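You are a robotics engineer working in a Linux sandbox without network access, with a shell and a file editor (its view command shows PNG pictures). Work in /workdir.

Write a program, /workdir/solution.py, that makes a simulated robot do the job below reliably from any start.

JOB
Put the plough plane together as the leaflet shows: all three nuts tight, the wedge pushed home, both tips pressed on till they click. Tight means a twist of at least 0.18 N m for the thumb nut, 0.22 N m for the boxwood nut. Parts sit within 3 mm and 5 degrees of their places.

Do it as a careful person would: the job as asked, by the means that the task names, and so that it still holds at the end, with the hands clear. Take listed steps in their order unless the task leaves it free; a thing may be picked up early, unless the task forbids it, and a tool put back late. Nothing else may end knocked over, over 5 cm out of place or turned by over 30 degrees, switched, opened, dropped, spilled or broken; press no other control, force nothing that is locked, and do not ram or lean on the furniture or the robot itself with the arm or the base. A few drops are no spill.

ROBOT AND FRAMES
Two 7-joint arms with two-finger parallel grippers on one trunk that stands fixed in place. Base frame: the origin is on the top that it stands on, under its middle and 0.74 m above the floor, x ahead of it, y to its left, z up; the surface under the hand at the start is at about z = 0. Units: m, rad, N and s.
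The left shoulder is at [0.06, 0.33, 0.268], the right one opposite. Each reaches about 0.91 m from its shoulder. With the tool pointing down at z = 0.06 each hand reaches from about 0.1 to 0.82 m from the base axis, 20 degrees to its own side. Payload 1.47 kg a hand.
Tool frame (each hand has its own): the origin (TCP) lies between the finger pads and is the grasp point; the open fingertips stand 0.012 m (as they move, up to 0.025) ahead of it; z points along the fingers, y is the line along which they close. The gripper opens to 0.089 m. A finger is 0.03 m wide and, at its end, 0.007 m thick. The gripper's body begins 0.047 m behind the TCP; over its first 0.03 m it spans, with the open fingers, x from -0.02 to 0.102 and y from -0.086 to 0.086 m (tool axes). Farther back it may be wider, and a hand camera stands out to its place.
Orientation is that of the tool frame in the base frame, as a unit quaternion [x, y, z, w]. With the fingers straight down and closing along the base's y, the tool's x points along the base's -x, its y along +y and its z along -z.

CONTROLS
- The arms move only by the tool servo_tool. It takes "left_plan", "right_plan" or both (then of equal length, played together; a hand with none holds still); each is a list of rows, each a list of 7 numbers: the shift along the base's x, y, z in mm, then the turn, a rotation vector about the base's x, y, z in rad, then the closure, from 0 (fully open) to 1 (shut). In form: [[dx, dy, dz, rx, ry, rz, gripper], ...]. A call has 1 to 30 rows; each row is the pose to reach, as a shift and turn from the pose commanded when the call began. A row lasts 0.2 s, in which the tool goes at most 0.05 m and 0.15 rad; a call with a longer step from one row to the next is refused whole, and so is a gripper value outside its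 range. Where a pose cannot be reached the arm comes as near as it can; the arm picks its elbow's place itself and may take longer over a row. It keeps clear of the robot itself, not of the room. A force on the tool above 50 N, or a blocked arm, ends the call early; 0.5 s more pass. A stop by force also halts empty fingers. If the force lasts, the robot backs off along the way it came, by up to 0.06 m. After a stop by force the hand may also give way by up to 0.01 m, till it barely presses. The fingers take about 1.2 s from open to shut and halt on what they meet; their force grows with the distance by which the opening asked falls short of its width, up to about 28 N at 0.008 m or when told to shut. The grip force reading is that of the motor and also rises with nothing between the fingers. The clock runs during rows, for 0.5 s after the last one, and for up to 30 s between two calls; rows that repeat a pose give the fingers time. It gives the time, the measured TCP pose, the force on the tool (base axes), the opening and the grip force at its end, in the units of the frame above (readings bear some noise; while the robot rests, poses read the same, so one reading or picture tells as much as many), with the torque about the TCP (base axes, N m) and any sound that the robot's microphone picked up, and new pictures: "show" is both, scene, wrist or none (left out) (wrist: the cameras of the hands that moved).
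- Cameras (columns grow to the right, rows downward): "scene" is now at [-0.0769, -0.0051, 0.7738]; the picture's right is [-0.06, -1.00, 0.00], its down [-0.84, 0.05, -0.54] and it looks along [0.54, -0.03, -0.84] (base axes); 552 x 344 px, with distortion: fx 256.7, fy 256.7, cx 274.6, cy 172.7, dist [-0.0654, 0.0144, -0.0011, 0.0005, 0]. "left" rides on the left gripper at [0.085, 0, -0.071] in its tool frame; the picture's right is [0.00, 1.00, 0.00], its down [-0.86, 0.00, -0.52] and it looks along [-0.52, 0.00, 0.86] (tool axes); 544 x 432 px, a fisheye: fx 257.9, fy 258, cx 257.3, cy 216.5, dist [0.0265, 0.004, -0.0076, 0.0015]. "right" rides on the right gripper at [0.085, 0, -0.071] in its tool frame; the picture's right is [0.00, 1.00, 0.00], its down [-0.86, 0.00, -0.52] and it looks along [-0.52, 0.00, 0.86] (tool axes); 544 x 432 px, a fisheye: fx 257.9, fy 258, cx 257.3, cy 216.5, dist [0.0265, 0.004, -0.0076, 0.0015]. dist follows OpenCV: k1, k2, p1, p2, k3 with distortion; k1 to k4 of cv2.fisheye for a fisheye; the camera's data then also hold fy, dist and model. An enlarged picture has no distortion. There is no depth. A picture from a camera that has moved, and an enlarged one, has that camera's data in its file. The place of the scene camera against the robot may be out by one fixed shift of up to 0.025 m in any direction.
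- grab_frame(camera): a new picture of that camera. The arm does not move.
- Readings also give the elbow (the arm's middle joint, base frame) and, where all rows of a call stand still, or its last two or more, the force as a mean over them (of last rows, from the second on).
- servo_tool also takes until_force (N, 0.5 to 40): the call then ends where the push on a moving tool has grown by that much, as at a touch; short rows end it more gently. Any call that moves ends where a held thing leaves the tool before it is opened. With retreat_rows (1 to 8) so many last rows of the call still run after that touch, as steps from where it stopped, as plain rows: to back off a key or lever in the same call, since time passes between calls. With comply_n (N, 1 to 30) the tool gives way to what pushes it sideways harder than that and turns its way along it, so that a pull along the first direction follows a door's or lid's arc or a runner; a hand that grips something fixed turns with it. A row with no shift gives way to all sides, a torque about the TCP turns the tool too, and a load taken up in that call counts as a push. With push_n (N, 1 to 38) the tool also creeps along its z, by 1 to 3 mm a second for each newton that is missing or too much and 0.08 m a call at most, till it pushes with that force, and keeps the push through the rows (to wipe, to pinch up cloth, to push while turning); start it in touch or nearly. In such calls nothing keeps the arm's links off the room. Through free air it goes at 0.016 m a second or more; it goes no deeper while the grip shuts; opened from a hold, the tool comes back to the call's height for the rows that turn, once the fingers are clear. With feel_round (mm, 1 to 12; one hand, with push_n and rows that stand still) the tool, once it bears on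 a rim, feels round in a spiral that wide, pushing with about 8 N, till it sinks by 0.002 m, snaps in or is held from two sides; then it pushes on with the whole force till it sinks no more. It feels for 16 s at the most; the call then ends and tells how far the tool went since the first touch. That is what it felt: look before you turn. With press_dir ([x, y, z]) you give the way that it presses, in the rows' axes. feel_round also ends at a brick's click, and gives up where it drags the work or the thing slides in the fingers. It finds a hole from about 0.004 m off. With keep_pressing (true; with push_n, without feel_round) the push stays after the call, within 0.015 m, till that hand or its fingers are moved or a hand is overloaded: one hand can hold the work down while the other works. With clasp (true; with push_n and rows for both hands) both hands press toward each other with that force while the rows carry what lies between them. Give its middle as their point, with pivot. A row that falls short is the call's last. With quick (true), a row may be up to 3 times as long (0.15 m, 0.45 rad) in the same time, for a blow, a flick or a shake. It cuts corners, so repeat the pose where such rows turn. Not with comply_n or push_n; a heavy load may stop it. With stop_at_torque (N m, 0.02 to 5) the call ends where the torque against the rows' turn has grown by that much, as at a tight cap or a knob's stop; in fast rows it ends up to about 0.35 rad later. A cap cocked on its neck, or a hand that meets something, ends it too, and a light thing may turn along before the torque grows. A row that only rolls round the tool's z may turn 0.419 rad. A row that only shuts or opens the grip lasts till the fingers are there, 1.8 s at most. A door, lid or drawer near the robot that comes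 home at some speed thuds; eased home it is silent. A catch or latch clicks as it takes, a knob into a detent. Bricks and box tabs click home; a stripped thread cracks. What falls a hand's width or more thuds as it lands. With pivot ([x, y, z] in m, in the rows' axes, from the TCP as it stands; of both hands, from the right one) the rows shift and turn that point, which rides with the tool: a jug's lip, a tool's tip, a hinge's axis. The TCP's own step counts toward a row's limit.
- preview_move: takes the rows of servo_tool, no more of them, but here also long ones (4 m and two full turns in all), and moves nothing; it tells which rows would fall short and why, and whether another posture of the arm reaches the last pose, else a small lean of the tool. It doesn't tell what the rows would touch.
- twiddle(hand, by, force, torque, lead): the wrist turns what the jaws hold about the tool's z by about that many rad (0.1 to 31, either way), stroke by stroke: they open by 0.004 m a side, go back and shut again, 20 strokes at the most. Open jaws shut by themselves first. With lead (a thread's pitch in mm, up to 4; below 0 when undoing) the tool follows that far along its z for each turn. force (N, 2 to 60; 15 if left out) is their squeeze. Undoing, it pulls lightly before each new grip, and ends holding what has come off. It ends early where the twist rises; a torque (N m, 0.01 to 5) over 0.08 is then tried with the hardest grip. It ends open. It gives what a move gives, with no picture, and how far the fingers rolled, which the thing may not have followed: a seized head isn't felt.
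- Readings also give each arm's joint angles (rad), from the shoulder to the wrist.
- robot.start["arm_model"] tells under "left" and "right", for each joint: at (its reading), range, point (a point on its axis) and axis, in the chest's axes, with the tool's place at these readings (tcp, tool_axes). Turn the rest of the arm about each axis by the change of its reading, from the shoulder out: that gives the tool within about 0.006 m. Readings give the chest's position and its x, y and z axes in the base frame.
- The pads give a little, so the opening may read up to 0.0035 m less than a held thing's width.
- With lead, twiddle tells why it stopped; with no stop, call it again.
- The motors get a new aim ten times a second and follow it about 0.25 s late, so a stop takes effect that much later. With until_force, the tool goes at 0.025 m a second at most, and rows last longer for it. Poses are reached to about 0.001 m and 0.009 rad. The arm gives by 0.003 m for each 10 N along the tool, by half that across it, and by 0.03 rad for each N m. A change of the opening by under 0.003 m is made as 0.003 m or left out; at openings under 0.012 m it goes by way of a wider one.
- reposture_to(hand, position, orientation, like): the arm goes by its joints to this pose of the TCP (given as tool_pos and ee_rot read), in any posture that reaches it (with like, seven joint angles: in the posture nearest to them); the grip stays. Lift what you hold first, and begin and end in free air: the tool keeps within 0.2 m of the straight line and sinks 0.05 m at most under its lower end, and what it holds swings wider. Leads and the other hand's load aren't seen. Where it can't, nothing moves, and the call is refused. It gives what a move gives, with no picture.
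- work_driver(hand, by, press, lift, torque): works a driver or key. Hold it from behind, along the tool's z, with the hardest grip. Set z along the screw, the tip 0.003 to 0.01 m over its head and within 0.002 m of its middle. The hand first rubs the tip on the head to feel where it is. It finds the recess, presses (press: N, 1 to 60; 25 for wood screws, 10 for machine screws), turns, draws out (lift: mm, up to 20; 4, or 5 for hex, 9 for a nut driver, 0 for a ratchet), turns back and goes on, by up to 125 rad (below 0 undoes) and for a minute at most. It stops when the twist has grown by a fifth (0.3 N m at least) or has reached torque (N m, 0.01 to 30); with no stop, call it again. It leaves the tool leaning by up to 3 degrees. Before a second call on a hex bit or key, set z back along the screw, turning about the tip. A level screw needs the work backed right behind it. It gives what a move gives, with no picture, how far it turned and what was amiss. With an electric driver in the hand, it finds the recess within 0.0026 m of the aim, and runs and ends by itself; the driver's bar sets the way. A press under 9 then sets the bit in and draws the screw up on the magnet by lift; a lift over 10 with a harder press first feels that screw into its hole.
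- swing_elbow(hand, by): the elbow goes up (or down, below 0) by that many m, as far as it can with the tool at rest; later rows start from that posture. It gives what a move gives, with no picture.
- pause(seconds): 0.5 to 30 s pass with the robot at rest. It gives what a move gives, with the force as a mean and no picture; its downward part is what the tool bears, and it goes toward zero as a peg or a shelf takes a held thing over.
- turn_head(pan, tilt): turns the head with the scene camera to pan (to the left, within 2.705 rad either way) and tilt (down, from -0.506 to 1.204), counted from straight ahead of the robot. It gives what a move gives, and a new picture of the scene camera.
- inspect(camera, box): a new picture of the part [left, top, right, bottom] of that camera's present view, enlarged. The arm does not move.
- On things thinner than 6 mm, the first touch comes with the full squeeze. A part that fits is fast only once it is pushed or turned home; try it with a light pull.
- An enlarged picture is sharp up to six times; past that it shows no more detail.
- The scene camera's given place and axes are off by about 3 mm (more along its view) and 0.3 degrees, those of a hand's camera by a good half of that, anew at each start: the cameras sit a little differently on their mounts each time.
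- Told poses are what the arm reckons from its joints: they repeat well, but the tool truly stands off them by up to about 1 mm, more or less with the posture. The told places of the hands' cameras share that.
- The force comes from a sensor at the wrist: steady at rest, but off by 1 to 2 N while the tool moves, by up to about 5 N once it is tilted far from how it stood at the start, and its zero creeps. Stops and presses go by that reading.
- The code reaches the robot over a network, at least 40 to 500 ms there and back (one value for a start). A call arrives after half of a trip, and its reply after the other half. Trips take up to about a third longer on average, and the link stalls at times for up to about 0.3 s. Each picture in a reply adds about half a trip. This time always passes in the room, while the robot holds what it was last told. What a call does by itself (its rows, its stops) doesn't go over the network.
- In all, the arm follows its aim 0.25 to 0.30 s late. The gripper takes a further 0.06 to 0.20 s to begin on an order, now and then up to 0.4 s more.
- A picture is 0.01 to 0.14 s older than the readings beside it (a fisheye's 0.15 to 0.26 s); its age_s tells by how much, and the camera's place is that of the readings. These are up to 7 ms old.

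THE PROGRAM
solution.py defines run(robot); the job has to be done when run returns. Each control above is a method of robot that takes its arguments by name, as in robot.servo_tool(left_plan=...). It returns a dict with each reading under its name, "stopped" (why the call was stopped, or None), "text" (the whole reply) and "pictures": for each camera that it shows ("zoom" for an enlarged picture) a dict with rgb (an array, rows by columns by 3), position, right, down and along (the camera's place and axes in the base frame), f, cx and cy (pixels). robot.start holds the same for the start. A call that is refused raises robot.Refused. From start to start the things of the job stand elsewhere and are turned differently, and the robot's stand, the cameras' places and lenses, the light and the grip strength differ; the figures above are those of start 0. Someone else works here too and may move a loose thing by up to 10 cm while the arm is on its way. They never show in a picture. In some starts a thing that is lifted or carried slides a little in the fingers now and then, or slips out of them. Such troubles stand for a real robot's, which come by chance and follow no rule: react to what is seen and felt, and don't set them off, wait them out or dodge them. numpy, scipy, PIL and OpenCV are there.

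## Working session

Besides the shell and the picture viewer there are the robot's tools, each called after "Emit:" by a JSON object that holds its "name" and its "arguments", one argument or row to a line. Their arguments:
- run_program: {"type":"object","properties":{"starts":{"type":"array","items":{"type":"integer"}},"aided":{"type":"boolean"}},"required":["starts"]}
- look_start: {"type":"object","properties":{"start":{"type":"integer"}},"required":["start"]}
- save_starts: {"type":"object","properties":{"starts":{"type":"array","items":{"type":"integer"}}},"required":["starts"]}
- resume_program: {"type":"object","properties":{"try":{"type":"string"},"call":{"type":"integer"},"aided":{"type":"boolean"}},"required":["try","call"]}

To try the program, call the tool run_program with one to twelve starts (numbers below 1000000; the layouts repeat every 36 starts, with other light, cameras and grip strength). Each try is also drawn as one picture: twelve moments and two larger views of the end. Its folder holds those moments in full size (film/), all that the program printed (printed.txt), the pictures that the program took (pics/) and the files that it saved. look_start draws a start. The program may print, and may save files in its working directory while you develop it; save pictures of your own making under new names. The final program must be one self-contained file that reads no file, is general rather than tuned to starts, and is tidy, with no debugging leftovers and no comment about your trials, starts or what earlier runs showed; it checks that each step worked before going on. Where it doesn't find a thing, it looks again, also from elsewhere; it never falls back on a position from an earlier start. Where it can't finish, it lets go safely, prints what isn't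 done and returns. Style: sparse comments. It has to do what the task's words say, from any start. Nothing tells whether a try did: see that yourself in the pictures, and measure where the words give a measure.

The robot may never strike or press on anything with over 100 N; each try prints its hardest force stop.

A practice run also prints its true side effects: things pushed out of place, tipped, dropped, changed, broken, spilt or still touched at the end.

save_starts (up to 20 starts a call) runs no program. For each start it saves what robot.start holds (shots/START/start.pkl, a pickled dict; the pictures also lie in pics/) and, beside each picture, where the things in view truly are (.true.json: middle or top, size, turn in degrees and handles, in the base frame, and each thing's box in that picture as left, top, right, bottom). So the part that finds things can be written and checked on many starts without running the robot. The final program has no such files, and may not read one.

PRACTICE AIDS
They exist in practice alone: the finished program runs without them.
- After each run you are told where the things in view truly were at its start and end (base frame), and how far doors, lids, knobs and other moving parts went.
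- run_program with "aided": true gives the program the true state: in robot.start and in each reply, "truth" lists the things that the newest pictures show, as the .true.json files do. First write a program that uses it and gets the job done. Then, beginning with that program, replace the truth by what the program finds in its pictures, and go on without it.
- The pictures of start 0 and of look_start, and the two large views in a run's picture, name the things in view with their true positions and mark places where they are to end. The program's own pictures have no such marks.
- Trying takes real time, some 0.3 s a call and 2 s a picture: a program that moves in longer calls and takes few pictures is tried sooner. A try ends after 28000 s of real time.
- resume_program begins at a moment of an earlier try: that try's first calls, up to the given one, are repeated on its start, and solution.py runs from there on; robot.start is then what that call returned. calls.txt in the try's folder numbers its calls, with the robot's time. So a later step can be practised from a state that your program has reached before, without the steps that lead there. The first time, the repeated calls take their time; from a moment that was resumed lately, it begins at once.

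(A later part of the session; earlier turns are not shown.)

```bash
cd /workdir && sed -n 430,841p dev/h_job.py
```

```text
    def expected(self, seat):
        return (self.stock.part.pose * self.stock.pose.inv() if seat.on_stock else self.room.fence) * seat.pose

    def locate(self, seat, view):
        """Update where the seat is, from the edges of what the part goes on."""
        room = self.room
        if seat.on_stock:
            shape, base, others = STOCK.shape, self.stock.pose, room.shapes(self.stock.part)
        elif seat.kind is STOCK:
            shape, base, others = FENCE, Pose(), room.shapes(FENCE)
        else:
            shape, base, others = POST_SHAPE, Pose(seat.pose.p * [1, 1, 0]), room.shapes(FENCE)
        guess = seat.place * seat.pose.inv() * base
        pose, support = fit([view], shape, guess, 0.0035, 0 if shape is POST_SHAPE else 0.012, others=others)
        log('target', (pose.p - guess.p) / MM, np.degrees(wrap(pose.yaw - guess.yaw)), support)  #DBG
        self.drawn = shape, pose, others  #DBG
        _z = fit([view], shape, pose, 0.002, 0 if shape is POST_SHAPE else 0.005, rise=0.002, others=others); log('  z-free', (_z[0].p - pose.p) / MM, _z[1])  #DBG
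        if support > 0.35:
            seat.place = pose * base.inv() * seat.pose
        if seat.kind is THUMB:
            pose, support = fit([view], STUD, seat.place, 0.0015, others=others)
            log('  stud', (pose.p - seat.place.p) / MM, support)  #DBG
            seat.place = pose if support > 0.55 else seat.place

    def measure_hold(self, view):
        """Update how the part sits in the fingers."""
        part, tool = self.carried, self.rig.pose(self.hand)
        kind, spin = part.kind, 0 if part.kind.round else 0.05
        expected, pose, support = tool * self.grasp.tool.inv(), None, 0.0
        for slid in (0, 0.003, 0.006, -0.003):
            found, merit = fit([view], kind.shape, expected.shifted(-UP * slid), 0.008 if kind is WEDGE else 0.004, spin,
                               rise=0.002 * (kind is not TIP))
            if pose is None or merit > support + 0.04:
                pose, support = found, merit
        free, better = fit([view], kind.shape, pose, 0.003, spin / 5, rise=0.003, rock=(0.002, 0.08) if kind is WEDGE else 0.06,
                           axes=rot(UP * heading(tool.m[:, 0])))
        log('held', flat([0, 0, 0], -heading(tool.m[:, 0]))(pose.p - expected.p) / MM, np.degrees(wrap(pose.yaw - expected.yaw)), support,  #DBG
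            'free', flat([0, 0, 0], -heading(tool.m[:, 0]))(free.p - pose.p) / MM, np.degrees(tool.m.T @ rotvec(free.m @ pose.m.T)), better)  #DBG
        if better > support + 0.12 or kind is WEDGE:
            pose, support = free, better
        if support < 0.35:
            raise Awkward(f"the {kind.name} has shifted in the fingers")
        part.pose, self.grasp.tool = pose, pose.inv() * tool

    def bring(self, seat):
        """Carry the part in front of its seat, and return the tool's pose for the seat as the camera finds it."""
        rig, room, h, part = self.rig, self.room, self.hand, self.carried
        way = room.fence.m @ seat.way
        options = self.seatings(self.grasp, seat)
        choice = self.go(h, [(x.shifted(way * (seat.depth + 0.024)), [x.turned(-UP * a) for a in np.linspace(0, sweep, 4)])
                             for _, x, sweep in options])
        seat.sweep = options[choice][2]
        part.pose = rig.pose(h) * self.grasp.tool.inv()
        if seat is self.seats[0]:
            pose, support = fit([rig.zoom(h, room.fence.p, 0.3)], FENCE, room.fence, 0.008, 0.02, others=room.shapes(FENCE))
            log('fence', (pose.p - room.fence.p) / MM, np.degrees(wrap(pose.yaw - room.fence.yaw)), support)  #DBG
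            room.fence = pose if support > 0.5 else room.fence
        seat.place = self.expected(seat)
        entry = seat.place.p + way * seat.depth
        view = rig.zoom(h, (entry + part.middle) / 2, min(0.24, 2 * part.kind.radius + 0.055))
        self.measure_hold(view)
        self.locate(seat, view)
        overlay(view, 'bring', [(part.kind.shape, part.pose), self.drawn])  #DBG
        return (flat(seat.place.p, part.pose.yaw) if part.kind.round else seat.place) * self.grasp.tool

    def gap(self, seat):
        """How far the part stands out from its seat."""
        rig, h, part = self.rig, self.hand, seat.part
        facing = heading(rig.pose(h).m[:, 0])
        for turn in (None, 0, 0.9, -0.9):
            if turn is not None:
                spot = (part.middle + (seat.kind is WEDGE) * 0.037 * part.pose.m[:, 0]) * [1, 1, 0] + UP * (ARM_TOP + 0.04)
                legs = rig.plan(h, Pose(spot, pointing(facing + turn)))
                if not legs:
                    continue
                rig.travel(h, Pose(spot, pointing(facing + turn)), legs=legs)
                rig.grip(h, 0.04)
            pose, support = self.sight(seat)
            if support > 0.42:
                part.pose = pose
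                return (pose.p - seat.place.p) @ (self.room.fence.m @ seat.way)
        seat.part = None
        self.lose(part, "is not on its seat")

    def sight(self, seat):
        """The part's pose on its way in, by a picture from where the hand is, and the support for it."""
        rig, kind, part = self.rig, seat.kind, seat.part
        way = self.room.fence.m @ seat.way
        view = rig.zoom(self.hand, seat.place(kind.middle) + way * 0.012, min(0.26, 2 * kind.radius + 0.06))
        if kind is not TIP:
            self.locate(seat, view)
        across = unit(np.cross(UP, way if kind is WEDGE else seat.place.p - view.pose.p))
        best = None, 0.0
        expected = (part.pose.p - seat.place.p) @ way
        for out in sorted(np.arange(0, seat.depth + 0.004, 0.004), key=lambda d: abs(d - expected)):
            best = max(best, fit([view], kind.shape, seat.place.shifted(way * out), 0.003, 0 if kind.round else 0.03,
                                 others=self.room.shapes(part), axes=np.c_[way, across, np.cross(way, across)]), key=lambda pair: pair[1])
            if best[1] > 0.58:
                break
        log('gap', kind.name, best[0] and seat.place.inv()(best[0].p) / MM, best[1], best[0] and truth_note(rig, kind, best[0]), truth_note(rig, STOCK, seat.place * seat.pose.inv() * self.stock.pose) * seat.on_stock)  #DBG
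        overlay(view, 'gap', [(kind.shape, best[0] or seat.place, self.room.shapes(part)), self.drawn])  #DBG
        return best

    # ------------------------------------------------------------ putting it on

    def nudge(self, seat, index, size):
        """One of a round of small offsets across the way in, first along the direction that the camera judges worst."""
        if seat.kind is WEDGE:
            return size * UP * ((index + 1) // 2) * (-1) ** index
        first = level(heading(self.rig.pose(self.hand).m[:, 0]))
        return size * NUDGES[index % len(NUDGES)] @ [-first, np.cross(UP, first)]

    def feel_in(self, seat, goal, inside, force, size):
        """Get the part started by light touches; returns the goal as corrected by them."""
        rig, h, way = self.rig, self.hand, self.room.fence.m @ seat.way
        for index in range(len(NUDGES)):
            aim = goal.shifted(self.nudge(seat, index, size))
            rig.move(h, aim.shifted(way * (seat.depth + 0.005)), 0.01)
            rig.move(h, aim.shifted(way * (seat.depth - inside)), 0.0006 * force, until_force=force)
            left = (rig.pose(h).p - goal.p) @ way
            log('feel', index, 'in by', (seat.depth - left) / MM)  #DBG
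            if left < seat.depth - inside + 0.0015:
                return aim
            rig.shift(h, way * 0.004)
        raise Failed(f"the {seat.kind.name} does not go in")

    def leave_on(self, seat, slack=SLACK):
        seat.part = self.let_go(slack)
        seat.part.fitted = True

    def slide_on(self, seat):
        rig, h = self.rig, self.hand
        goal = self.feel_in(seat, self.bring(seat), 0.007, 5, 0.0012)
        lifts = np.arange(0, 0.02, 0.0005)
        spare = rig.hand_clearance(h, goal.p + lifts[:, None] * UP, np.tile(goal.m, (len(lifts), 1, 1)), self.grasp.width + SLACK)
        lift = lifts[np.argmax(spare > 0.001)]
        for twist in (0, 0, 0.05, -0.05):
            low = goal.turned(UP * twist * (seat.kind is STOP), seat.place.p).shifted(UP * (lift - 0.002))
            rig.move(h, low, 0.005, until_force=7 if seat.kind is STOP else 18)
            log('lift', lift / MM, 'short by', (rig.reading(h).p - goal.p) / MM)  #DBG
            if (rig.reading(h).p - goal.p)[2] < lift + 0.0015:
                break
        self.leave_on(seat)
        rig.move(h, goal.shifted(UP * (seat.depth + 0.012)))

    def press(self, seat, out, opening, force):
        """Press the part down with the fingertips, which stand this far apart, and tell how far it then stands out."""
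        rig, h = self.rig, self.hand
        top = seat.place.p + UP * ({STOCK: 0.030, STOP: 0.0057}.get(seat.kind, seat.kind.height) + finger_reach(opening))
        goal = Pose(top + seat.place.m @ [0, -0.002, 0] * (seat.kind is STOCK), pointing(heading(rig.pose(h).m[:, 0])))
        above = goal.shifted(UP * (max(out, seat.depth - seat.kind.height) + 0.014))
        rig.move(h, Pose(rig.pose(h).p + UP * max(0, above.p[2] - rig.pose(h).p[2]), rig.pose(h).m))
        rig.grip(h, opening)
        rig.move(h, above, 0.01)
        rig.move(h, goal.shifted(-UP * 0.001 * force), 0.004, until_force=force)
        out = (rig.reading(h).p - goal.p)[2]
        log('pressed to', (rig.reading(h).p - goal.p) / MM)  #DBG
        rig.move(h, above.shifted(UP * 0.01))
        return out

    def tamp(self, seat):
        """Make sure that the part lies on its seat: by sight or, where that leaves a doubt, by pressing it down."""
        part = seat.part
        pose, support = self.sight(seat)
        out = (pose.p - seat.place.p)[2] if support > 0.42 else seat.depth
        for force in (15, 25):
            if out > 0.0015:
                out = self.press(seat, out, {STOCK: 0.013, STOP: 0.0095}.get(seat.kind, 0.021), force)
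        part.pose = pose if support > 0.42 and abs((pose.p - seat.place.p)[2] - out) < 0.003 else seat.place.shifted(UP * out)
        if out < -0.003:
            seat.part = None
            self.lose(part, "is not on its seat")
        if out > 0.002:
            part.fitted, seat.part = False, None
            raise Failed(f"the {seat.kind.name} does not go down")

    def start_nut(self, seat):
        rig, h, thread = self.rig, self.hand, THREADS[seat.kind]
        goal = self.bring(seat)
        if seat.kind is NUT:
            goal = self.feel_in(seat, goal, 0.006, 4, 0.0012)
        else:
            goal = goal.shifted(self.nudge(seat, seat.starts - 1, 0.0009))
            rig.move(h, goal.shifted(UP * (seat.depth + 0.004)), 0.01)
        idle = rig.force(h)[2]
        for force in (5, 7, None):
            if force:
                rig.move(h, goal, 0.0025, until_force=force)
            else:
                rig.feel_round(h)
                log('round', (rig.pose(h).p - goal.p) / MM)  #DBG
                goal = goal.shifted((rig.pose(h).p - goal.p) * [0.5, 0.5, 0])
            if (rig.pose(h).p - goal.p)[2] < thread.run + 0.0035:
                break
        else:
            raise Failed(f"the {seat.kind.name} does not get down to the thread")
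        axis = goal(self.grasp.tool.inv().p)
        touch = goal.shifted(UP * ((rig.pose(h).p - goal.p)[2] - 0.001))
        log('touch at', (rig.pose(h).p - goal.p) / MM)  #DBG
        rig.row(h, touch, self.grasp.width - 0.004)
        rig.follow(h, [touch.turned(-UP * a, axis).shifted(-UP * thread.pitch * a / 2 / np.pi)
                       for a in np.linspace(0, seat.sweep, int(seat.sweep / 0.14) + 2)], stop_at_torque=1.5 * thread.snug)
        rig.shift(h, UP * 0.0055, rest=3)
        log('pull', rig.force(h)[2] - idle)  #DBG
        if rig.force(h)[2] - idle > -1.4:
            rig.grip(h, 0)
            raise Failed(f"the {seat.kind.name} has not taken the thread")
        seat.hub = heading(goal.m[:, 0])
        rig.shift(h, -UP * 0.004)
        self.leave_on(seat, 0.0065)
        seat.part.pose = seat.place.shifted(UP * (thread.run - thread.pitch * seat.sweep / 2 / np.pi))

    def roll(self, angle, width, pace=0.41, sink=0.0, lift=0.0, end=None, **options):
        """Set the fingers to this width, then roll the upright tool; tells whether the twist stopped it."""
        rig, h = self.rig, self.hand
        rows, n = [rig.row(h, rig.pose(h), width)], int(abs(angle) / pace) + 1
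        rows += [[0, 0, (lift - sink * i / n) / MM, 0, 0, angle * i / n, rig.closure[h]] for i in range(0 if lift else 1, n + 1)]
        if end is not None:
            rows.append([*map(float, (end - rig.pose(h).p) / MM), 0, 0, angle, rig.closure[h]])
        return "torque grew" in str(rig.servo(h, rows, **options)["stopped"])

    def pull_up(self, limit):
        """Turn the nut slowly in the hardest grip, kept centred on it, and tell the greatest twist that it took."""
        rig, h = self.rig, self.hand
        force, idle, greatest = rig.force(h), rig.twist(h), 0.0
        rig.grip(h, 0)
        for _ in range(3):
            rig.shift(h, np.clip(0.0006 * (rig.force(h) - force) * [1, 1, 0], -0.002, 0.002))
            if self.roll(-0.63, 0, 0.07, stop_at_torque=max(0.05, limit - (rig.twist(h) - idle))):
                return limit
            greatest = max(greatest, rig.twist(h) - idle)
        return greatest

    def tighten(self, seat):
        """Run the nut down with quick light strokes, and pull it up."""
        rig, h, kind, thread = self.rig, self.hand, seat.kind, THREADS[seat.kind]
        _, _, width, low = kind.grips[0]
        hub, loose = seat.place.p + UP * (low + finger_reach(width)), width + 0.0065
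        out, sink = (seat.part.pose.p - seat.place.p)[2], thread.pitch * seat.sweep / 2 / np.pi
        if norm(rig.pose(h).p - hub - UP * out) > 0.008:
            above = Pose(hub + UP * (out + 0.035), pointing(seat.hub))
            self.go(h, [(above, [above.turned(-UP * a) for a in np.linspace(0, seat.sweep, 4)])])
            rig.grip(h, loose)
        if rig.pose(h).tilt > 0.012 or norm(rig.pose(h).p - hub - UP * out) > 0.003:
            rig.move(h, Pose(hub + UP * out, pointing(heading(rig.pose(h).m[:, 0]))), 0.01)

        def regrip():
            back = (seat.hub - heading(rig.pose(h).m[:, 0]) + 0.3) % (2 * np.pi) - 0.3
            self.roll(float(back), loose, lift=0.008 * (kind is THUMB), end=hub + UP * max(0.0, out))

        slips = 0
        for _ in range(9):
            while True:
                regrip()
                idle = rig.force(h)
                snug = self.roll(-float(seat.sweep), width - 0.004, sink=np.clip(out + 0.0005, 0, sink), stop_at_torque=thread.snug)
                hub[:2] += np.clip(0.0003 * (rig.force(h) - idle)[:2], -0.001, 0.001)
                out -= sink / 2 if snug else sink
                if snug or out < -0.004:
                    break
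            regrip()
            limit = thread.tight if slips < 2 else thread.least
            twist = self.pull_up(limit)
            slips += twist > thread.snug
            if twist >= limit:
                break
        rig.grip(h, loose)
        rig.shift(h, UP * 0.04)
        seat.part.pose = seat.place
        if self.gap(seat) > 0.0025 or twist < limit:
            raise Failed(f"the {kind.name} is not tight on its seat")

    def enter_wedge(self, seat):
        rig, h, way = self.rig, self.hand, self.room.fence.m @ seat.way
        goal = self.feel_in(seat, self.bring(seat), 0.018, 2, 0.0014)
        rig.move(h, goal.shifted(way * 0.014), 0.003, until_force=5)
        if (rig.pose(h).p - goal.p) @ way > 0.022:
            raise Failed("the wedge sticks")
        self.leave_on(seat, 0.006)
        rig.shift(h, UP * 0.022)

    def drive_wedge(self, seat):
        """Push the wedge's head with the side of the shut fingers till its taper binds."""
        rig, h, way = self.rig, self.hand, self.room.fence.m @ seat.way
        facing = min((heading(way), heading(-way)), key=lambda a: abs(wrap(a - heading(rig.pose(h).m[:, 0]))))
        for force in (7, 9, 13, 18):
            out = self.gap(seat) if force > 7 else (seat.part.pose.p - seat.place.p) @ way
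            if out < -0.0005:
                break
            home = Pose(seat.place([0.062, 0, -0.004]) + UP * finger_reach(0), pointing(facing))
            behind = home.shifted(way * (out + 0.008))
            rig.move(h, behind.shifted(UP * max(0.024, rig.pose(h).p[2] - behind.p[2])))
            if rig.width(h) > 0.003:
                rig.grip(h, 0)
            rig.move(h, behind, 0.01)
            rig.move(h, home.shifted(-way * 0.02), 0.004, until_force=force)
            log('pushed to', (rig.reading(h).p - home.p) @ way / MM)  #DBG
            rig.move(h, home.shifted(way * 0.008), 0.01)
            rig.move(h, home.shifted(UP * 0.062 - way * 0.025 * (level(facing) @ way > 0)))
            seat.part.pose = seat.place
        if out > 0.002:
            raise Failed("the wedge does not go home")

    def set_tip(self, seat):
        rig, h = self.rig, self.hand
        goal, rig.clicked = self.bring(seat), False
        goal = self.feel_in(seat, goal.shifted(self.nudge(seat, 1, 0.0009)), 0.007, 3, 0.0012)
        rig.move(h, goal.shifted(-UP * 0.016), 0.002, until_force=14)
        log('tip at', (rig.reading(h).p - goal.p) / MM)  #DBG
        rig.move(h, goal.shifted(-UP * 0.001))
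        self.leave_on(seat)
        rig.shift(h, UP * 0.035)

    def press_tip(self, seat):
        for force in (20, 30, None):
            out = self.gap(seat)
            if self.rig.clicked:
                return
            if force:
                self.press(seat, out, 0, force)
        raise Failed("the tip has not clicked")

    # ------------------------------------------------------------ the whole

    def recover(self, seat, trouble):
        """Get the hand clear after a mishap, and find out where things are."""
        rig, h = self.rig, self.hand
        lost = trouble.part if isinstance(trouble, Missing) else None
        if self.carried and rig.width(h) < rig.least_width[h]:
            lost, seat.place = self.let_go(), self.expected(seat)
            if lost.kind is seat.kind and seat.finish == self.tamp and norm((lost.pose.p - seat.place.p)[:2]) < 0.01:
                seat.part, lost.fitted = lost, True
                return
            self.room.forget(lost)
        elif self.carried:
            self.draw_back(seat)
            if seat.starts % 3 == 0 or isinstance(trouble, Awkward):
                self.shelve(self.carried.kind)
        if lost:
            self.search(lost.middle * [1, 1, 0], lost.kind)

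    def draw_back(self, seat):
        """Take the carried part out of its seat's way in, if it is there."""
        rig, h, way = self.rig, self.hand, self.room.fence.m @ seat.way
        rig.row(h, rig.pose(h), 0)
        if seat.place is not None:
            off = rig.pose(h)(self.grasp.tool.inv().p) - seat.place.p
            if norm(np.cross(off, way)) < 0.01 and off @ way < seat.depth + 0.008:
                rig.shift(h, way * (seat.depth + 0.01 - off @ way), step=0.01)

    def fill(self, seat):
        trouble = None
        for attempt in range(14):
            try:
                if trouble:
                    self.recover(seat, trouble)
                trouble = None
                if seat.part is None and not self.carried:
                    self.pick(seat)
                if self.carried and (self.carried.kind is not seat.kind or self.grasp.lie):
                    self.shelve(self.carried.kind)
                if self.carried:
                    seat.starts += 1
                    seat.begin(seat)
                if seat.part:
                    return seat.finish(seat)
            except Hopeless:
                raise
            except Failed as failure:
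                print(f"With the {seat.kind.name}: {failure}.")
                log('FAILED', failure, where())  #DBG
                trouble, seat.tries = failure, seat.tries + 1
        raise Hopeless(f"the {seat.kind.name} could not be fitted")

    def abandon(self):
        """Lower the carried part till it rests on whatever is below, and let go of it."""
        rig, h = self.rig, self.hand
        rig.shift(h, -UP * rig.pose(h).p[2], step=0.005, until_force=4)
        self.let_go()
        rig.move(h, backed(rig.pose(h)))

    def withdraw(self, seat):
        """Let go of everything and move both hands clear."""
        unload = (lambda: self.draw_back(seat), lambda: self.shelve(self.carried.kind), self.abandon)
        for step in (*unload, *(lambda h=h: self.park(h) for h in HANDS)):
            try:
                if self.carried or step not in unload:
                    step()
            except Failed as trouble:
                print(f"While moving clear: {trouble}.")

    def run(self):
        done = 0
        try:
            self.find_fence()
            self.search()
            for seat in self.seats:
                if checkpoint(self, self.seats.index(seat)):  #DBG
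                    continue  #DBG
                self.fill(seat)
                done += 1
        except Failed as trouble:
            print(f"Stopped: {trouble}. Not done: {', '.join(seat.kind.name for seat in self.seats[done:])}.")
        if self.room.fence is not None:
            self.withdraw(self.seats[done % len(self.seats)])
        if done == len(self.seats):
            print("The plough plane is assembled.")


def run(robot):
    Job(robot).run()
```

```bash
cd /workdir && cat dev/c_rig.py
```

```text
class Room:
    """What stands on and round the table."""

    def __init__(self):
        self.fence = self.rack = self.leaflet = None
        self.parts, self.lost = [], []

    def shapes(self, *skip):
        fixed = [(FENCE, self.fence), (RACK, self.rack), (LEAFLET, self.leaflet), (MAST, Pose())]
        return [(shape, pose) for shape, pose in fixed if pose is not None and shape not in skip] + [
            (part.kind.shape, part.pose) for part in self.parts if part not in skip]

    def mislaid(self, kind):
        """Whether a part of this kind has gone astray, and so may have fallen over."""
        return any(part.kind is kind for part in self.lost)

    def forget(self, part):
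        self.parts.remove(part)
        self.lost.append(part)

    def far_things(self, points):
        """Distance to the head's mast, the walls and the leaflet, whose foot the fingers may come closer to."""
        mast = [drum_distance(points, np.zeros(3), .053, .05), drum_distance(points, np.zeros(3), .046, .09),
                box_distance(points, Pose(), [-.13, -.027, .08], [.076, .027, .105])]
        d = [np.min(mast, 0) + 0.006, rod_distance(points, [0, 0, .1], [-.17, 0, .75], .025), points[..., 0] + 0.28]
        if self.fence is not None:
            d.append(WALL - self.fence.inv()(points)[..., 1])
        if self.leaflet is not None:
            x, y, z = np.moveaxis(self.leaflet.inv()(points), -1, 0)
            slope = -y * np.cos(LEAFLET_LEAN) + z * np.sin(LEAFLET_LEAN)
            face = np.stack([np.abs(x) - .22, slope + np.interp(z, [.01, .07], [.012, -.001]), z - .267], -1)
            d.append(norm(np.maximum(face, 0)) + np.minimum(face.max(-1), 0))
        return np.min(d, 0)

    def near_things(self, points, skip=None, table=True):
        """Distance to the table, the jig, the rack and the parts."""
        d = [points[..., 2] + (0 if table else 1)]
        if self.fence is not None:
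            d += [box_distance(points, self.fence, low, high) for low, high in FENCE_BOXES]
            d += [drum_distance(points, self.fence([x, 0, 0]), .008, ARM_TOP) for x in (-ARM_X, ARM_X)]
        if self.rack is not None:
            d += [box_distance(points, self.rack, low, high) for low, high in RACK_BOXES]
            d += [drum_distance(points, self.rack(peg.p * [1, 1, 0]), .0073, .023) for peg in PEGS]
        d += [part.distance(points) for part in self.parts if part is not skip and not part.held]
        return np.min(d, 0)


GIVE = 0.00035
SWERVES = grid([0, -0.015, 0.015], [0, -0.015, 0.015], [0, -0.13, 0.13])


class Rig:
    """The robot, with moves that are checked against the room before they are made."""

    def __init__(self, robot):
        self.robot = robot
        self.state = dict(robot.start)
        chest = np.array(self.state["chest position"])
        self.arms = {h: Arm(self.state["arm_model"][h], chest, side) for h, side in zip(HANDS, (1, -1))}
        self.room = Room()
        self.aim = {h: self.reading(h) for h in HANDS}
        self.closure = {h: 0.0 for h in HANDS}
        self.load = {h: np.zeros((0, 4)) for h in HANDS}
        self.lens = {name: View(picture) for name, picture in self.state["pictures"].items()}
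        self.lens_error = {name: np.zeros(3) for name in self.lens}
        self.least_width = {h: -1.0 for h in HANDS}
        self.clicked, self.refused = False, []
        self.resting = {h: (arm.centres[:4], arm.radii[:4]) for h, arm in self.arms.items()}

    def call(self, name, **arguments):
        try:
            reply = getattr(self.robot, name)(**arguments)
        except self.robot.Refused as refusal:
            raise Failed(f"{name} was refused: {refusal}")
        if "left_tool_pos" in reply:
            self.state = dict(reply)
        self.clicked |= "heard: snap" in reply["text"]
        debug_call(self, name, arguments, reply)  #DBG
        return reply

    def reading(self, h):
        return Pose(self.state[h + "_tool_pos"], Rotation.from_quat(self.state[h + "_ee_rot"]).as_matrix())

    def pose(self, h):
        """Where the tool was last sent, which is steadier than its reading."""
        return self.aim[h]

    def joints(self, h):
        return np.array(self.state[h + "_joint angles"])

    def width(self, h):
        return self.state[h + "_grip_width"]

    def force(self, h):
        return np.array(self.state[h + "_force"])

    def twist(self, h):
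        return self.state[h + "_ft_torque"][2]

    def row(self, h, pose, width=None):
        if width is not None:
            self.closure[h] = float(np.clip(1 - width / OPEN, 0, 1))
        here = self.pose(h)
        return [*map(float, (pose.p - here.p) / MM), *map(float, rotvec(pose.m @ here.m.T)), self.closure[h]]

    def servo(self, h, rows, **options):
        here = self.pose(h)
        reply = self.call("servo_tool", **{h + "_plan": rows}, **options)
        way, reading = [here] + [here.turned(row[3:6]).shifted(np.array(row[:3]) * MM) for row in rows], self.reading(h)
        self.aim[h] = reading if reply["stopped"] else way[-1]
        if "on the row" in str(reply["stopped"]):
            self.aim[h] = min((x for a, b in zip(way, way[1:]) for x in steps(a, b, 0.0002)), key=lambda x: norm(x.p - reading.p))
        off, angle = self.aim[h].gap(reading)
        if off > 0.015 or angle > 0.05:
            self.aim[h] = reading
        self.check_hold(h)
        return reply

    def reckon(self, h):
        """Work out where the tool was last sent, from where it is and how hard it is pushed."""
        self.aim[h] = self.reading(h).shifted(-GIVE * self.force(h))

    def feel_round(self, h):
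        """Bear down lightly in a spiral till the load sinks, and ease off where it got to."""
        if not self.servo(h, [self.row(h, self.pose(h))] * 3, push_n=5, feel_round=3)["stopped"]:
            self.reckon(h)
            self.move(h, self.reading(h))

    def check_hold(self, h):
        if self.width(h) < self.least_width[h]:
            raise Failed("the part slipped out of the fingers")

    def follow(self, h, poses, **options):
        while poses:
            here = self.pose(h)
            count = next((i for i, x in enumerate(poses[:30]) if here.gap(x)[1] > 2.8), 30)
            lead = steps(here, poses[0], 0.048, 0.145)
            batch, poses = (lead + poses[1:count])[:30], (lead + poses[1:count])[30:] + poses[count:]
            reply = self.servo(h, [self.row(h, x) for x in batch], **options)
            if reply["stopped"]:
                break
        return reply

    def move(self, h, goal, step=0.04, rest=0, **options):
        return self.follow(h, steps(self.pose(h), goal, step) + [goal] * rest, **options)

    def shift(self, h, by, **options):
        return self.move(h, self.pose(h).shifted(by), **options)

    def grip(self, h, width):
        return self.servo(h, [self.row(h, self.pose(h), width)])

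    def view(self, h, picture):
        """A hand camera's picture; its place also tells the tool's place better than the plain reading does."""
        view, tool = View(picture), self.reading(h)
        tool = self.aim[h] = tool.shifted(view.pose.p - tool(CAMERA.p))
        view.pose = view.pose.shifted(tool.m @ self.lens_error[h])
        view.blockers = [(hand_shape(self.width(h)), tool)]
        return view

    def zoom(self, camera, point, size):
        """An enlarged picture that takes in `size` round a point."""
        lens = self.lens[camera]
        lens.pose = self.pose(camera) * CAMERA if camera in HANDS else lens.told.shifted(self.lens_error[camera])
        frame = vec(*lens.rgb.shape[1::-1])
        half = np.minimum(size / 2 / lens.pixel(point), frame / 2)
        middle = np.clip(lens.project(point), half, frame - half)
        picture = self.call("inspect", camera=camera, box=[int(x) for x in (*(middle - half), *(middle + half))])["pictures"]["zoom"]
        debug_picture(self, camera, picture)  #DBG
        if camera in HANDS:
            return self.view(camera, picture)
        view = View(picture)
        view.pose = view.pose.shifted(self.lens_error[camera])
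        return view

    def turn_head(self, pan, tilt):
        self.lens["scene"] = View(self.call("turn_head", pan=pan, tilt=tilt)["pictures"]["scene"])

    def balls(self, hands=HANDS):
        """The arms and the sockets behind their feet, as far as they may hide something."""
        sockets = [[*self.arms[h].shoulder[:2] - [0.08, 0], 0.05, 0.07] for h in HANDS]
        return np.vstack([sockets, *(np.c_[self.body(h)] for h in hands)])

    def hand_points(self, h, p, m, width=None, laden=True):
        balls = hand_balls(self.width(h) if width is None else width)
        balls = np.vstack([balls, self.load[h]]) if laden else balls
        return np.einsum("nab,kb->nka", m, balls[:, :3]) + p[:, None], balls[:, 3]

    def body(self, h):
        here = self.pose(h)
        points, radii = self.hand_points(h, *stacked([here]))
        return np.vstack([self.arms[h].balls(self.joints(h))[0], points[0]]), np.r_[self.arms[h].radii, radii]

    def clearance(self, h, q, width=None, other=True):
        """Least room to spare for each posture, leaving out the small things that the fingers work among.

        The other arm counts as it stands or, without `other`, as it will when it is parked.
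        """
        arm = self.arms[h]
        links = arm.balls(q)
        hand, radii = self.hand_points(h, *arm.forward(q), width)
        points, radii = np.concatenate([links[:, 4:], hand], 1), np.r_[arm.radii[4:], radii]
        room = [(self.room.far_things(points) - radii).min(1),
                (self.room.near_things(links[:, 7:]) - arm.radii[7:]).min(1)]
        outer = 12
        own = norm(points[:, outer:, None] - links[:, None, :7]) - radii[outer:, None] - arm.radii[:7]
        room.append(own.min((1, 2)))
        centres, sizes = self.body(opposite(h)) if other else self.resting[opposite(h)]
        big = sizes > 0.007
        room.append((norm(points[:, :, None] - centres[big]) - radii[:, None] - sizes[big]).min((1, 2)) - 0.01)
        return np.min(room, 0)

    def way_clearance(self, h, p, m):
        points, radii = self.hand_points(h, p, m)
        return (self.room.near_things(points) - radii).min(1)

    def hand_clearance(self, h, p, m, width, skip=None):
        """Room to spare between the bare hand and what stands on the table, which itself may be grazed."""
        points, radii = self.hand_points(h, p, m, width, False)
        spare = (self.room.near_things(points, skip, False) - radii).min(1)
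        return np.where((points[..., 2] - radii).min(1) > -0.0015, spare, -1.0)

    def trace(self, h, q, poses, strict=True):
        """The postures that the servo would pass through; None if it would fall short or, if strict, near a joint's limit."""
        arm, out = self.arms[h], []
        for x in poses:
            new, miss = arm.solve(q, x.p, x.m[None], steps=12)
            cramped = arm.leeway(new) < min(0, 1.2 * arm.leeway(q))
            if miss[0] > 1e-3 or strict and cramped or np.abs(new - q).max() > 0.6:
                return None
            q = new
            out.append(new[0])
        return np.array(out)

    def safe(self, h, q, margin=0.012):
        if q is None:
            return False
        now = self.clearance(h, self.joints(h))[0]
        return self.clearance(h, q).min() >= min(margin, now - 0.006)

    def climb(self, h, pose, q):
        """For each of some heights, the steps that get hand and load there; they swerve where the arm is cramped."""
        arm, path, out = self.arms[h], [], {}
        points, radii = self.hand_points(h, *stacked([pose]))
        bottom = (points[0, :, 2] - radii).min()
        for height in (.05, .14, .22, .3):
            while bottom < height - 0.005:
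                for swerves in (SWERVES[:1], SWERVES):
                    options = [pose.shifted([x, y, 0.02]).turned(UP * turn) for x, y, turn in swerves]
                    postures, miss = arm.solve(np.tile(q, (len(options), 1)), *stacked(options), steps=8)
                    cost = (6 * np.maximum(0, 0.028 - self.clearance(h, postures)) + 0.3 * np.maximum(0, 0.75 - postures[:, 3])
                            + 20 * miss + 2 * np.maximum(0, 0.03 - arm.leeway(postures)) + norm(swerves * [1, 1, 0.1]))
                    if cost[0] < 0.012:
                        break
                    for share in (0.5, 1):
                        cost[1:] += self.way_clearance(h, *stacked([pose.toward(x, share) for x in options]))[1:] < 0.002
                pose, q, bottom = options[np.argmin(cost)], postures[np.argmin(cost)], bottom + 0.02
                path.append(pose)
            out[height] = list(path) or [pose]
        return out

    def plan(self, h, goal, then=()):
        """Legs that lead clear of everything to the goal, in a posture that also allows the poses in `then`."""
        arm, here, q0 = self.arms[h], self.pose(h), self.joints(h)
        sequel = [x for a, b in zip([goal, *then], then) for x in steps(a, b, 0.03, 0.3)]
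        if here.gap(goal)[0] < 0.09 and here.gap(goal)[1] < 0.5 and norm((goal.p - here.p)[:2]) < 0.015:
            path = steps(here, goal)
            if self.safe(h, self.trace(h, q0, path + sequel)):
                return [("servo", path)]
        starts = {}
        for height, rise in self.climb(h, here, q0).items():
            first = self.trace(h, q0, rise, strict=False)
            if self.safe(h, first):
                starts[height] = rise[-1], hastened(here, rise), first[-1]
        ends = {height: (rise[-1], hastened(rise[-1], rise[-2::-1] + [goal]))
                for height, rise in self.climb(h, goal, arm.postures([goal])[0][0]).items()}
        pairs = sorted(((a, b) for a in starts for b in ends), key=lambda pair: sum(pair) + 0.1 * abs(pair[0] - pair[1]))
        for by_joints in (False, True):
            for a, b in pairs:
                (start, rise, q), (end, fall) = starts[a], ends[b]
                for swivel in (0.0, 0.45, -0.45, 0.9) if by_joints else (0.0,):
                    q1, sound = arm.postures([end], swivel)
                    if not sound[0] or by_joints and any(norm(q1[0] - x) < 0.01 for x in self.refused):
                        continue
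                    sweep = np.linspace(q, q1[0], 60)
                    p, m = arm.forward(sweep)
                    t = np.linspace(0, 1, len(p))[:, None]
                    line = start.p + t * (end.p - start.p)
                    if by_joints:
                        if (self.way_clearance(h, p, m).min() > 0.04 and norm(p - line).max() < 0.19 and self.safe(h, sweep, 0.015)
                                and self.safe(h, self.trace(h, q1, fall + sequel))):
                            return [("servo", rise), ("joints", end, q1[0]), ("servo", fall)]
                        continue
                    for track in (line, p + (1 - t) * (start.p - p[0])):
                        track[:, 2] = np.maximum(track[:, 2], line[:, 2])
                        if self.way_clearance(h, track, m).min() < 0.012:
                            continue
                        path = rise + thinned([Pose(*x) for x in zip(track, m)]) + fall
                        trace = self.trace(h, q0, path + sequel)
                        if self.safe(h, trace) and abs(trace[len(path) - 1, 2]) < 0.9:
                            return [("servo", path)]
        return None

    def reposture(self, h, goal, joints):
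        """Go to a pose by the joints; tells whether that went smoothly."""
        try:
            reply = self.call("reposture_to", hand=h, position=goal.p.tolist(), like=joints.tolist(),
                              orientation=Rotation.from_matrix(goal.m).as_quat().tolist())
        except Failed:
            self.refused.append(joints)
            return False
        self.aim[h] = self.reading(h)
        self.check_hold(h)
        return not reply["stopped"]

    def travel(self, h, goal, then=(), legs=None):
        for attempt in range(4):
            legs = legs if legs and not attempt else self.plan(h, goal, then)
            if legs is None:
                raise Awkward(f"the {h} arm has no clear way")
            for kind, *leg in legs:
                if kind == "joints":
                    if not self.reposture(h, *leg):
                        break
                elif (len(legs) == 1 or self.pose(h).gap(leg[0][-1])[0] > 0.003) and self.follow(h, leg[0])["stopped"]:
                    break
            off, angle = self.reading(h).gap(goal)
            if off < 0.004 and angle < 0.03:
                self.refused = []
                return
            self.reckon(h)
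        raise Failed(f"the {h} hand did not arrive")


def opposite(h):
    return HANDS[h == "left"]


def steps(a, b, step=0.045, turn=0.135):
    off, angle = a.gap(b)
    n = int(np.ceil(max(off / step, angle / turn, 1e-6)))
    return [a.toward(b, i / n) for i in range(1, n + 1)]


def hastened(start, poses):
    """The same path, with short steps in one straight line joined in pairs."""
    out = [start]
    for x, after in zip(poses, poses[1:]):
        if max(out[-1].toward(after, 0.5).gap(x)) > 1e-5 or out[-1].gap(after)[0] > 0.045 or out[-1].gap(after)[1] > 0.14:
            out.append(x)
    return out[1:] + poses[-1:]


def thinned(poses):
    """The same path in even steps that each fit one row."""
    cost = np.cumsum([0] + [max(np.array(a.gap(b)) / (0.044, 0.132)) + 1e-9 for a, b in zip(poses, poses[1:])])
    marks = np.interp(np.linspace(0, cost[-1], int(cost[-1]) + 2)[1:], cost, np.arange(len(poses)))
    return [poses[min(int(t), len(poses) - 2)].toward(poses[min(int(t), len(poses) - 2) + 1], t - min(int(t), len(poses) - 2))
            for t in marks]
```

```bash
cd /workdir && cat dev/e_parts.py
```

```text
# ---------------------------------------------------------------- the parts, measured in mm

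WALL = 0.456
LEAFLET_LEAN = np.radians(30)
ARM_X = 0.060
ARM_TOP = 0.113
COLLAR_SEAT = 0.038
STOCK_SEAT = COLLAR_SEAT + 0.012
STOCK_TOP = STOCK_SEAT + 0.030
TIP_SEAT = 0.105
FENCE_BOXES = [([-.123, -.037, -.02], [.123, .077, .018]), ([-.1, .014, 0], [.1, .059, .030]),
               ([-.076, -.016, 0], [-.044, .016, .038]), ([.044, -.016, 0], [.076, .016, .038])]
RACK_BOXES = [([-.03, -.03, -.02], [.14, .03, .007]), ([.105, -.026, -.02], [.115, .026, .017])]
LEDGES = (0.008, 0.0193, 0.029, STOCK_TOP)
PEGS = [Pose([x, 0, 0.017]) for x in (0, 0.055)]
POST = [(7.95, 38), (7.95, 79.5), (7.6, 80), (7.6, 100), (7.95, 101.1), (5.95, 105.1), (4.45, 105.1), (4.45, 113), (0, 113)]


def fence_shape():
    s = Shape().box(-122.4, 122.4, -36.1, 76.4, 0, 19.3).box(-100, 100, 13.8, 58.2, 19.3, 27.7)
    s.box(-100, 100, 40.3, 58.2, 27.7, 32.3, foot=False)
    for x in (-60, 60):
        s.box(x - 15.8, x + 15.8, -15.6, 15.8, 19.3, 38).lathe(POST, x, faint=(2, 3), n=20)
    return s.done()


def rack_shape():
    s = Shape().box(-30, 140, -30, 30, 0, 8).box(105, 115, -26, 26, 8, 17)
    for x in (0, 55):
        s.lathe([(7.25, 8), (7.25, 23), (0, 23)], x, n=20)
    return s.done()


def leaflet_shape():
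    s, slope = Shape(), vec(0, np.sin(LEAFLET_LEAN), np.cos(LEAFLET_LEAN))
    sheet, border = ([vec(x, 0, 0) + up * slope for x, up in ((-half, low), (half, low), (half, high), (-half, high))]
                     for half, low, high in ((210, 0, 306), (200.5, 7.3, 265)))
    s.face(*sheet)
    return s.mark(sheet, np.cross([1, 0, 0], slope)).mark(border, np.cross([1, 0, 0], slope)).done()


def stock_shape():
    s = Shape().box(-7.5, 7.5, -22, 22, 0, 27)
    s.prism([(-100, 22), (-100, -11), (-89, -22), (-7.5, -22), (-7.5, 22)], 0, 30)
    s.prism([(7.5, 22), (7.5, -22), (89, -22), (100, -11), (100, 22)], 0, 30)
    s.box(-98, -18, 22, 36, 13.5, 16.5).box(2, 98, 22, 36, 13.5, 16.5)
    s.bore(-60, 2, 30, 8.4).bore(60, 2, 30, 8.4).lathe([(3, 27), (3, 39.2), (2.2, 40), (0, 40)], 0, -2, n=16)
    s.mark([(18, -22, 9), (40, -22, 9), (40, -22, 21), (18, -22, 21)], [0, -1, 0])
    return s.prism([(40, -22), (49.5, -32), (51.5, -30), (44, -22)], 10, 20).done()


def wedge_shape():
    head = [(36.8 + 10.3 * np.cos(a), 10.3 * np.sin(a)) for a in np.radians(np.arange(-150, 151, 30))]
    return Shape().prism([(-47, -4.68), (20.6, -9.1), (20.6, -6.2), *head, (20.6, 6.2), (20.6, 9.1), (-47, 4.68)], 0, 11).done()


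def hand_shape(width):
    s, half, tip = Shape(), width / 2 / MM, finger_reach(width) / MM
    for side in (1, -1):
        for x, y0, y1, z0, z1 in ((15.3, -0.3, 7.3, tip - 38, tip + .3), (9.5, 7, 14, tip - 38, tip - 13), (17, 3, 32, -60, tip - 37)):
            s.box(-x, x, *sorted([side * (half + y0), side * (half + y1)]), z0, z1)
    return s.box(-31, 31, -50, 50, -100, -47).done()


def fingertip_shape(width):
    """The lines along which the hand's own camera sees the fingertips end."""
    s, half, tip = Shape().box(0, 1, 0, 1, -90, -89), width / 2 / MM, finger_reach(width) / MM
    s.edges = []
    for side in (1, -1):
        for ends in (((-12, 0, -.3), (12, 0, -.3)), ((-15, 0, 3), (-15, 0, 28)), ((15, 2.5, .3), (15, 6, .3)), ((15, 7.1, 1.5), (15, 7.1, 10))):
            s.edge(*[(x + 0.7, side * (half + y), tip - z - 2.2) for x, y, z in ends], [1, 0, -1], [1, 0, -1])
    return s.done()


def ring(profile, faint=()):
    return Shape().lathe(profile + profile[:1] * (profile[0][0] > 0), faint=faint).done()


class Kind:
    """A kind of part: its shape, its bulk as boxes or a drum, and its grips.

    A grip is the point between the pads, the way the camera then faces (None: any), the width and the
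    height of the fingertips, all in the part's own frame. Rough grips do for moving it aside. Pinches do
    when it has fallen over: a point, the line along which the fingers close, and the width. `blunt` is the
    radius on which a part with a domed top can stand on its head.
    """

    def __init__(self, name, colour, shape, grips, pinches, boxes=(), rough=(), reversible=False, blunt=0.0):
        self.name, self.shape, self.colour, self.reversible = name, shape, colour, reversible
        self.pinches = [(vec(*point) * MM, axis, width * MM) for point, axis, width in pinches]
        self.grips, self.rough = ([(vec(x, y, 0) * MM, yaw, width * MM, low * MM) for x, y, yaw, width, low in rows]
                                  for rows in (grips, rough))
        self.boxes = [(vec(*box[::2]) * MM, vec(*box[1::2]) * MM) for box in boxes]
        self.round = not boxes
        self.height = shape.faces[..., 2].max()
        brim = [blunt * MM * level(a) + self.height * UP for a in ROUND if blunt]
        midpoints = [] if self.round else shape.edges[:, :2].mean(1)
        self.corners = corners = np.unique(np.vstack([shape.faces.reshape(-1, 3), *midpoints, *brim]), axis=0)
        self.middle = (corners.min(0) + corners.max(0)) / 2
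        self.radius = norm((corners - self.middle)[:, :2]).max()

    def distance(self, pose, points):
        if self.round:
            local = pose.inv()(points) - self.middle
            d = np.stack([norm(local[..., :2]) - self.radius, np.abs(local[..., 2]) - self.height / 2], -1)
            return norm(np.maximum(d, 0)) + np.minimum(d.max(-1), 0)
        return np.min([box_distance(points, pose, low, high) for low, high in self.boxes], 0)

    def balls(self):
        if self.round:
            return np.array([[*self.middle, self.radius]])
        out = []
        for low, high in self.boxes:
            size = np.sort(high - low)[1]
            spots = [np.linspace(a + min(size, b - a) / 2, b - min(size, b - a) / 2, int(np.ceil((b - a) / size - 1e-6)))
                     for a, b in zip(low, high)]
            out += [[*p, size / 2] for p in grid(*spots)]
        return np.array(out)

    @cached_property
    def toppled(self):
        """For each of DIRECTIONS that points down at first, the one that does when the part has toppled to rest."""
        volumes = np.linalg.det(self.shape.faces)
        levers, downs = self.corners - volumes @ self.shape.faces.sum(1) / 4 / volumes.sum(), DIRECTIONS
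        for step in np.geomspace(0.03, 0.002, 600):
            lowest = levers[np.argmax(downs @ levers.T, 1)]
            downs = unit(downs + step * unit(np.cross(downs, np.cross(downs, lowest))))
        downs = np.c_[norm(downs[:, :2]), np.zeros(len(downs)), downs[:, 2]] if self.round else downs
        return np.where(self.reversible & (downs[:, 2:] > 0.99), -UP, downs)

    def upset(self, downs):
        """How far from upright the part will lie, on average, if it is let go with these directions down."""
        weights = np.exp((downs @ DIRECTIONS.T - 1) / 0.015)
        return weights @ np.arccos(np.clip(-self.toppled[:, 2], -1, 1)) / weights.sum(-1)

    def spins(self, pose):
        """Whether a turn about the vertical shows on the part in this pose."""
        return not self.round or pose.tilt > 0.1

    def laid(self, m):
        """The part with these axes, on the table at the origin."""
        return Pose(-(m @ self.middle) * [1, 1, 0] - UP * (self.corners @ m[2]).min(), m)

    @cached_property
    def falls(self):
        """The poses other than upright in which the part can come to rest."""
        downs, out = self.toppled[self.toppled[:, 2] > -0.9], []
        while len(downs):
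            group = max(downs @ downs.T > 0.995, key=sum)
            if group.sum() > 0.015 * len(DIRECTIONS):
                out.append(self.laid(Rotation.align_vectors([-UP], [downs[group].mean(0)])[0].as_matrix()))
            downs = downs[~group]
        return out


def round_pinches(height, width, length):
    return [((0, 0, height), level(a), width) for a in ROUND[:12]] + [((0, 0, length / 2), UP, length)]


DIRECTIONS = np.array([np.sqrt(1 - z * z) * level(2.4 * i) + z * UP for i, z in enumerate(np.linspace(-0.999, 0.999, 1000))])
X, Y, Z = np.eye(3)
QUARTER = np.pi / 2
COLLAR = Kind("spacer collar", "red", ring([(8.3, 0), (18.6, 0), (18.6, 11.3), (18.0, 12), (8.3, 12)]),
              [(0, 0, None, 37.2, 4.5)], round_pinches(6, 37.2, 12), reversible=True)
STOCK = Kind("stock", "red", stock_shape(), [(0, 0, 0, 44, 19), (0, 0, np.pi, 44, 19)],
             [((0, 0, 3), Y, 44), ((0, 0, 26), Y, 44), ((0, 14, 15), Z, 30), ((0, -14, 15), Z, 30)],
             [(-100, 100, -22, 22, 0, 30), (-98, 98, 22, 36, 13, 17), (38, 52, -32, -22, 10, 20), (-3, 3, -5, 1, 30, 40)],
             [(0, -2, None, 6, 31.5)])
STOP = Kind("depth stop", "brass", Shape().box(-6.8, 6.8, -17.7, 26, 0, 5.7).box(-21.7, 21.7, 26, 30.6, 0, 18).bore(0, 0, 5.7, 3.75).done(),
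            [(0, 28.3, -QUARTER, 43.4, 5.5), (0, 28.3, 0, 4.6, 8), (0, 28.3, np.pi, 4.6, 8), (0, 28.3, QUARTER, 43.4, 5.5)],
            [((0, 28.3, z), X, 43.4) for z in (4, 13)] + [((x, 28.3, 12), Y, 4.6) for x in (-14, 0, 14)]
            + [((0, y, 2.85), axis, width) for y in (-10, 8) for axis, width in ((X, 13.6), (Z, 5.7))],
            [(-7, 7, -18, 26, 0, 6), (-22, 22, 26, 31, 0, 18)],
            [(0, 28.3, side + turn, width, 12.5) for side in (0, np.pi) for turn, width in ((0, 4.6), (QUARTER, 43.4))]
            + [(0, y, side, 13.6, 1.5) for y in (6, -8) for side in (QUARTER, -QUARTER)])
THUMB = Kind("thumb nut", "brass", ring([(3.3, 0), (7, 0), (7, 5), (12.95, 5), (12.95, 15), (3.3, 15)]),
             [(0, 0, None, 25.8, 6)], round_pinches(10, 25.8, 15))
WASHER = Kind("brass washer", "brass", ring([(8.5, 0), (17.85, 0), (17.85, 4), (8.5, 4)]),
              [(0, 0, None, 35.6, -3)], round_pinches(2, 35.6, 4), reversible=True)
NUT = Kind("boxwood nut", "yellow", ring([(8.26, 0), (19.6, 0), (19.6, 2.5), (18.8, 4), (19.8, 10), (18.5, 14), (12, 16), (8.26, 16)], (4, 6)),
           [(0, 0, None, 39.4, 3)], round_pinches(8, 39.4, 16))
WEDGE = Kind("wedge", "dark", wedge_shape(), [(28, 0, np.pi, 20.6, 1.5), (28, 0, 0, 20.6, 1.5)], [((x, 0, 5.5), Z, 11) for x in (10, 37, -25)],
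             [(-47, -10, -7, 7, 0, 11), (-10, 47, -10, 10, 0, 11)],
             [(x, 0, side + skew, width + 36 * abs(skew), 1.5) for skew in (0, .45, -.45) for x, width in ((0, 16), (-30, 12)) for side in (0, np.pi)],
             reversible=True)
TIP = Kind("arm tip", "white", ring([(0, 8), (4.75, 8), (4.75, 0), (7, 0), (7.85, .85), (7.85, 11.05), (6.1, 15.15), (0, 18)], (1, 4, 5)),
           [(0, 0, None, 15.4, 3)], round_pinches(7, 15.4, 18), blunt=7)
FENCE, RACK, LEAFLET = fence_shape(), rack_shape(), leaflet_shape()
POST_SHAPE = Shape().lathe(POST, faint=(2, 3)).done()
STUD = Shape().lathe([(3, 0), (3, 6.5), (2.2, 7.3), (0, 7.3)], n=16).done()
MAST = Shape().lathe([(53, 0), (53, 46), (0, 46)], n=12).box(-125, 75, -26, 26, 81, 104).done()


class Part:
    def __init__(self, kind, pose):
        self.kind, self.pose = kind, pose
        self.held = self.fitted = False
        self.balks = Counter()

    def distance(self, points):
        return self.kind.distance(self.pose, points)

    @property
    def fallen(self):
        return bool(self.pose.m[2, 2] < 0.8)

    @property
    def middle(self):
        return self.pose(self.kind.middle)

    @property
    def corners(self):
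        return self.pose(self.kind.corners)
```

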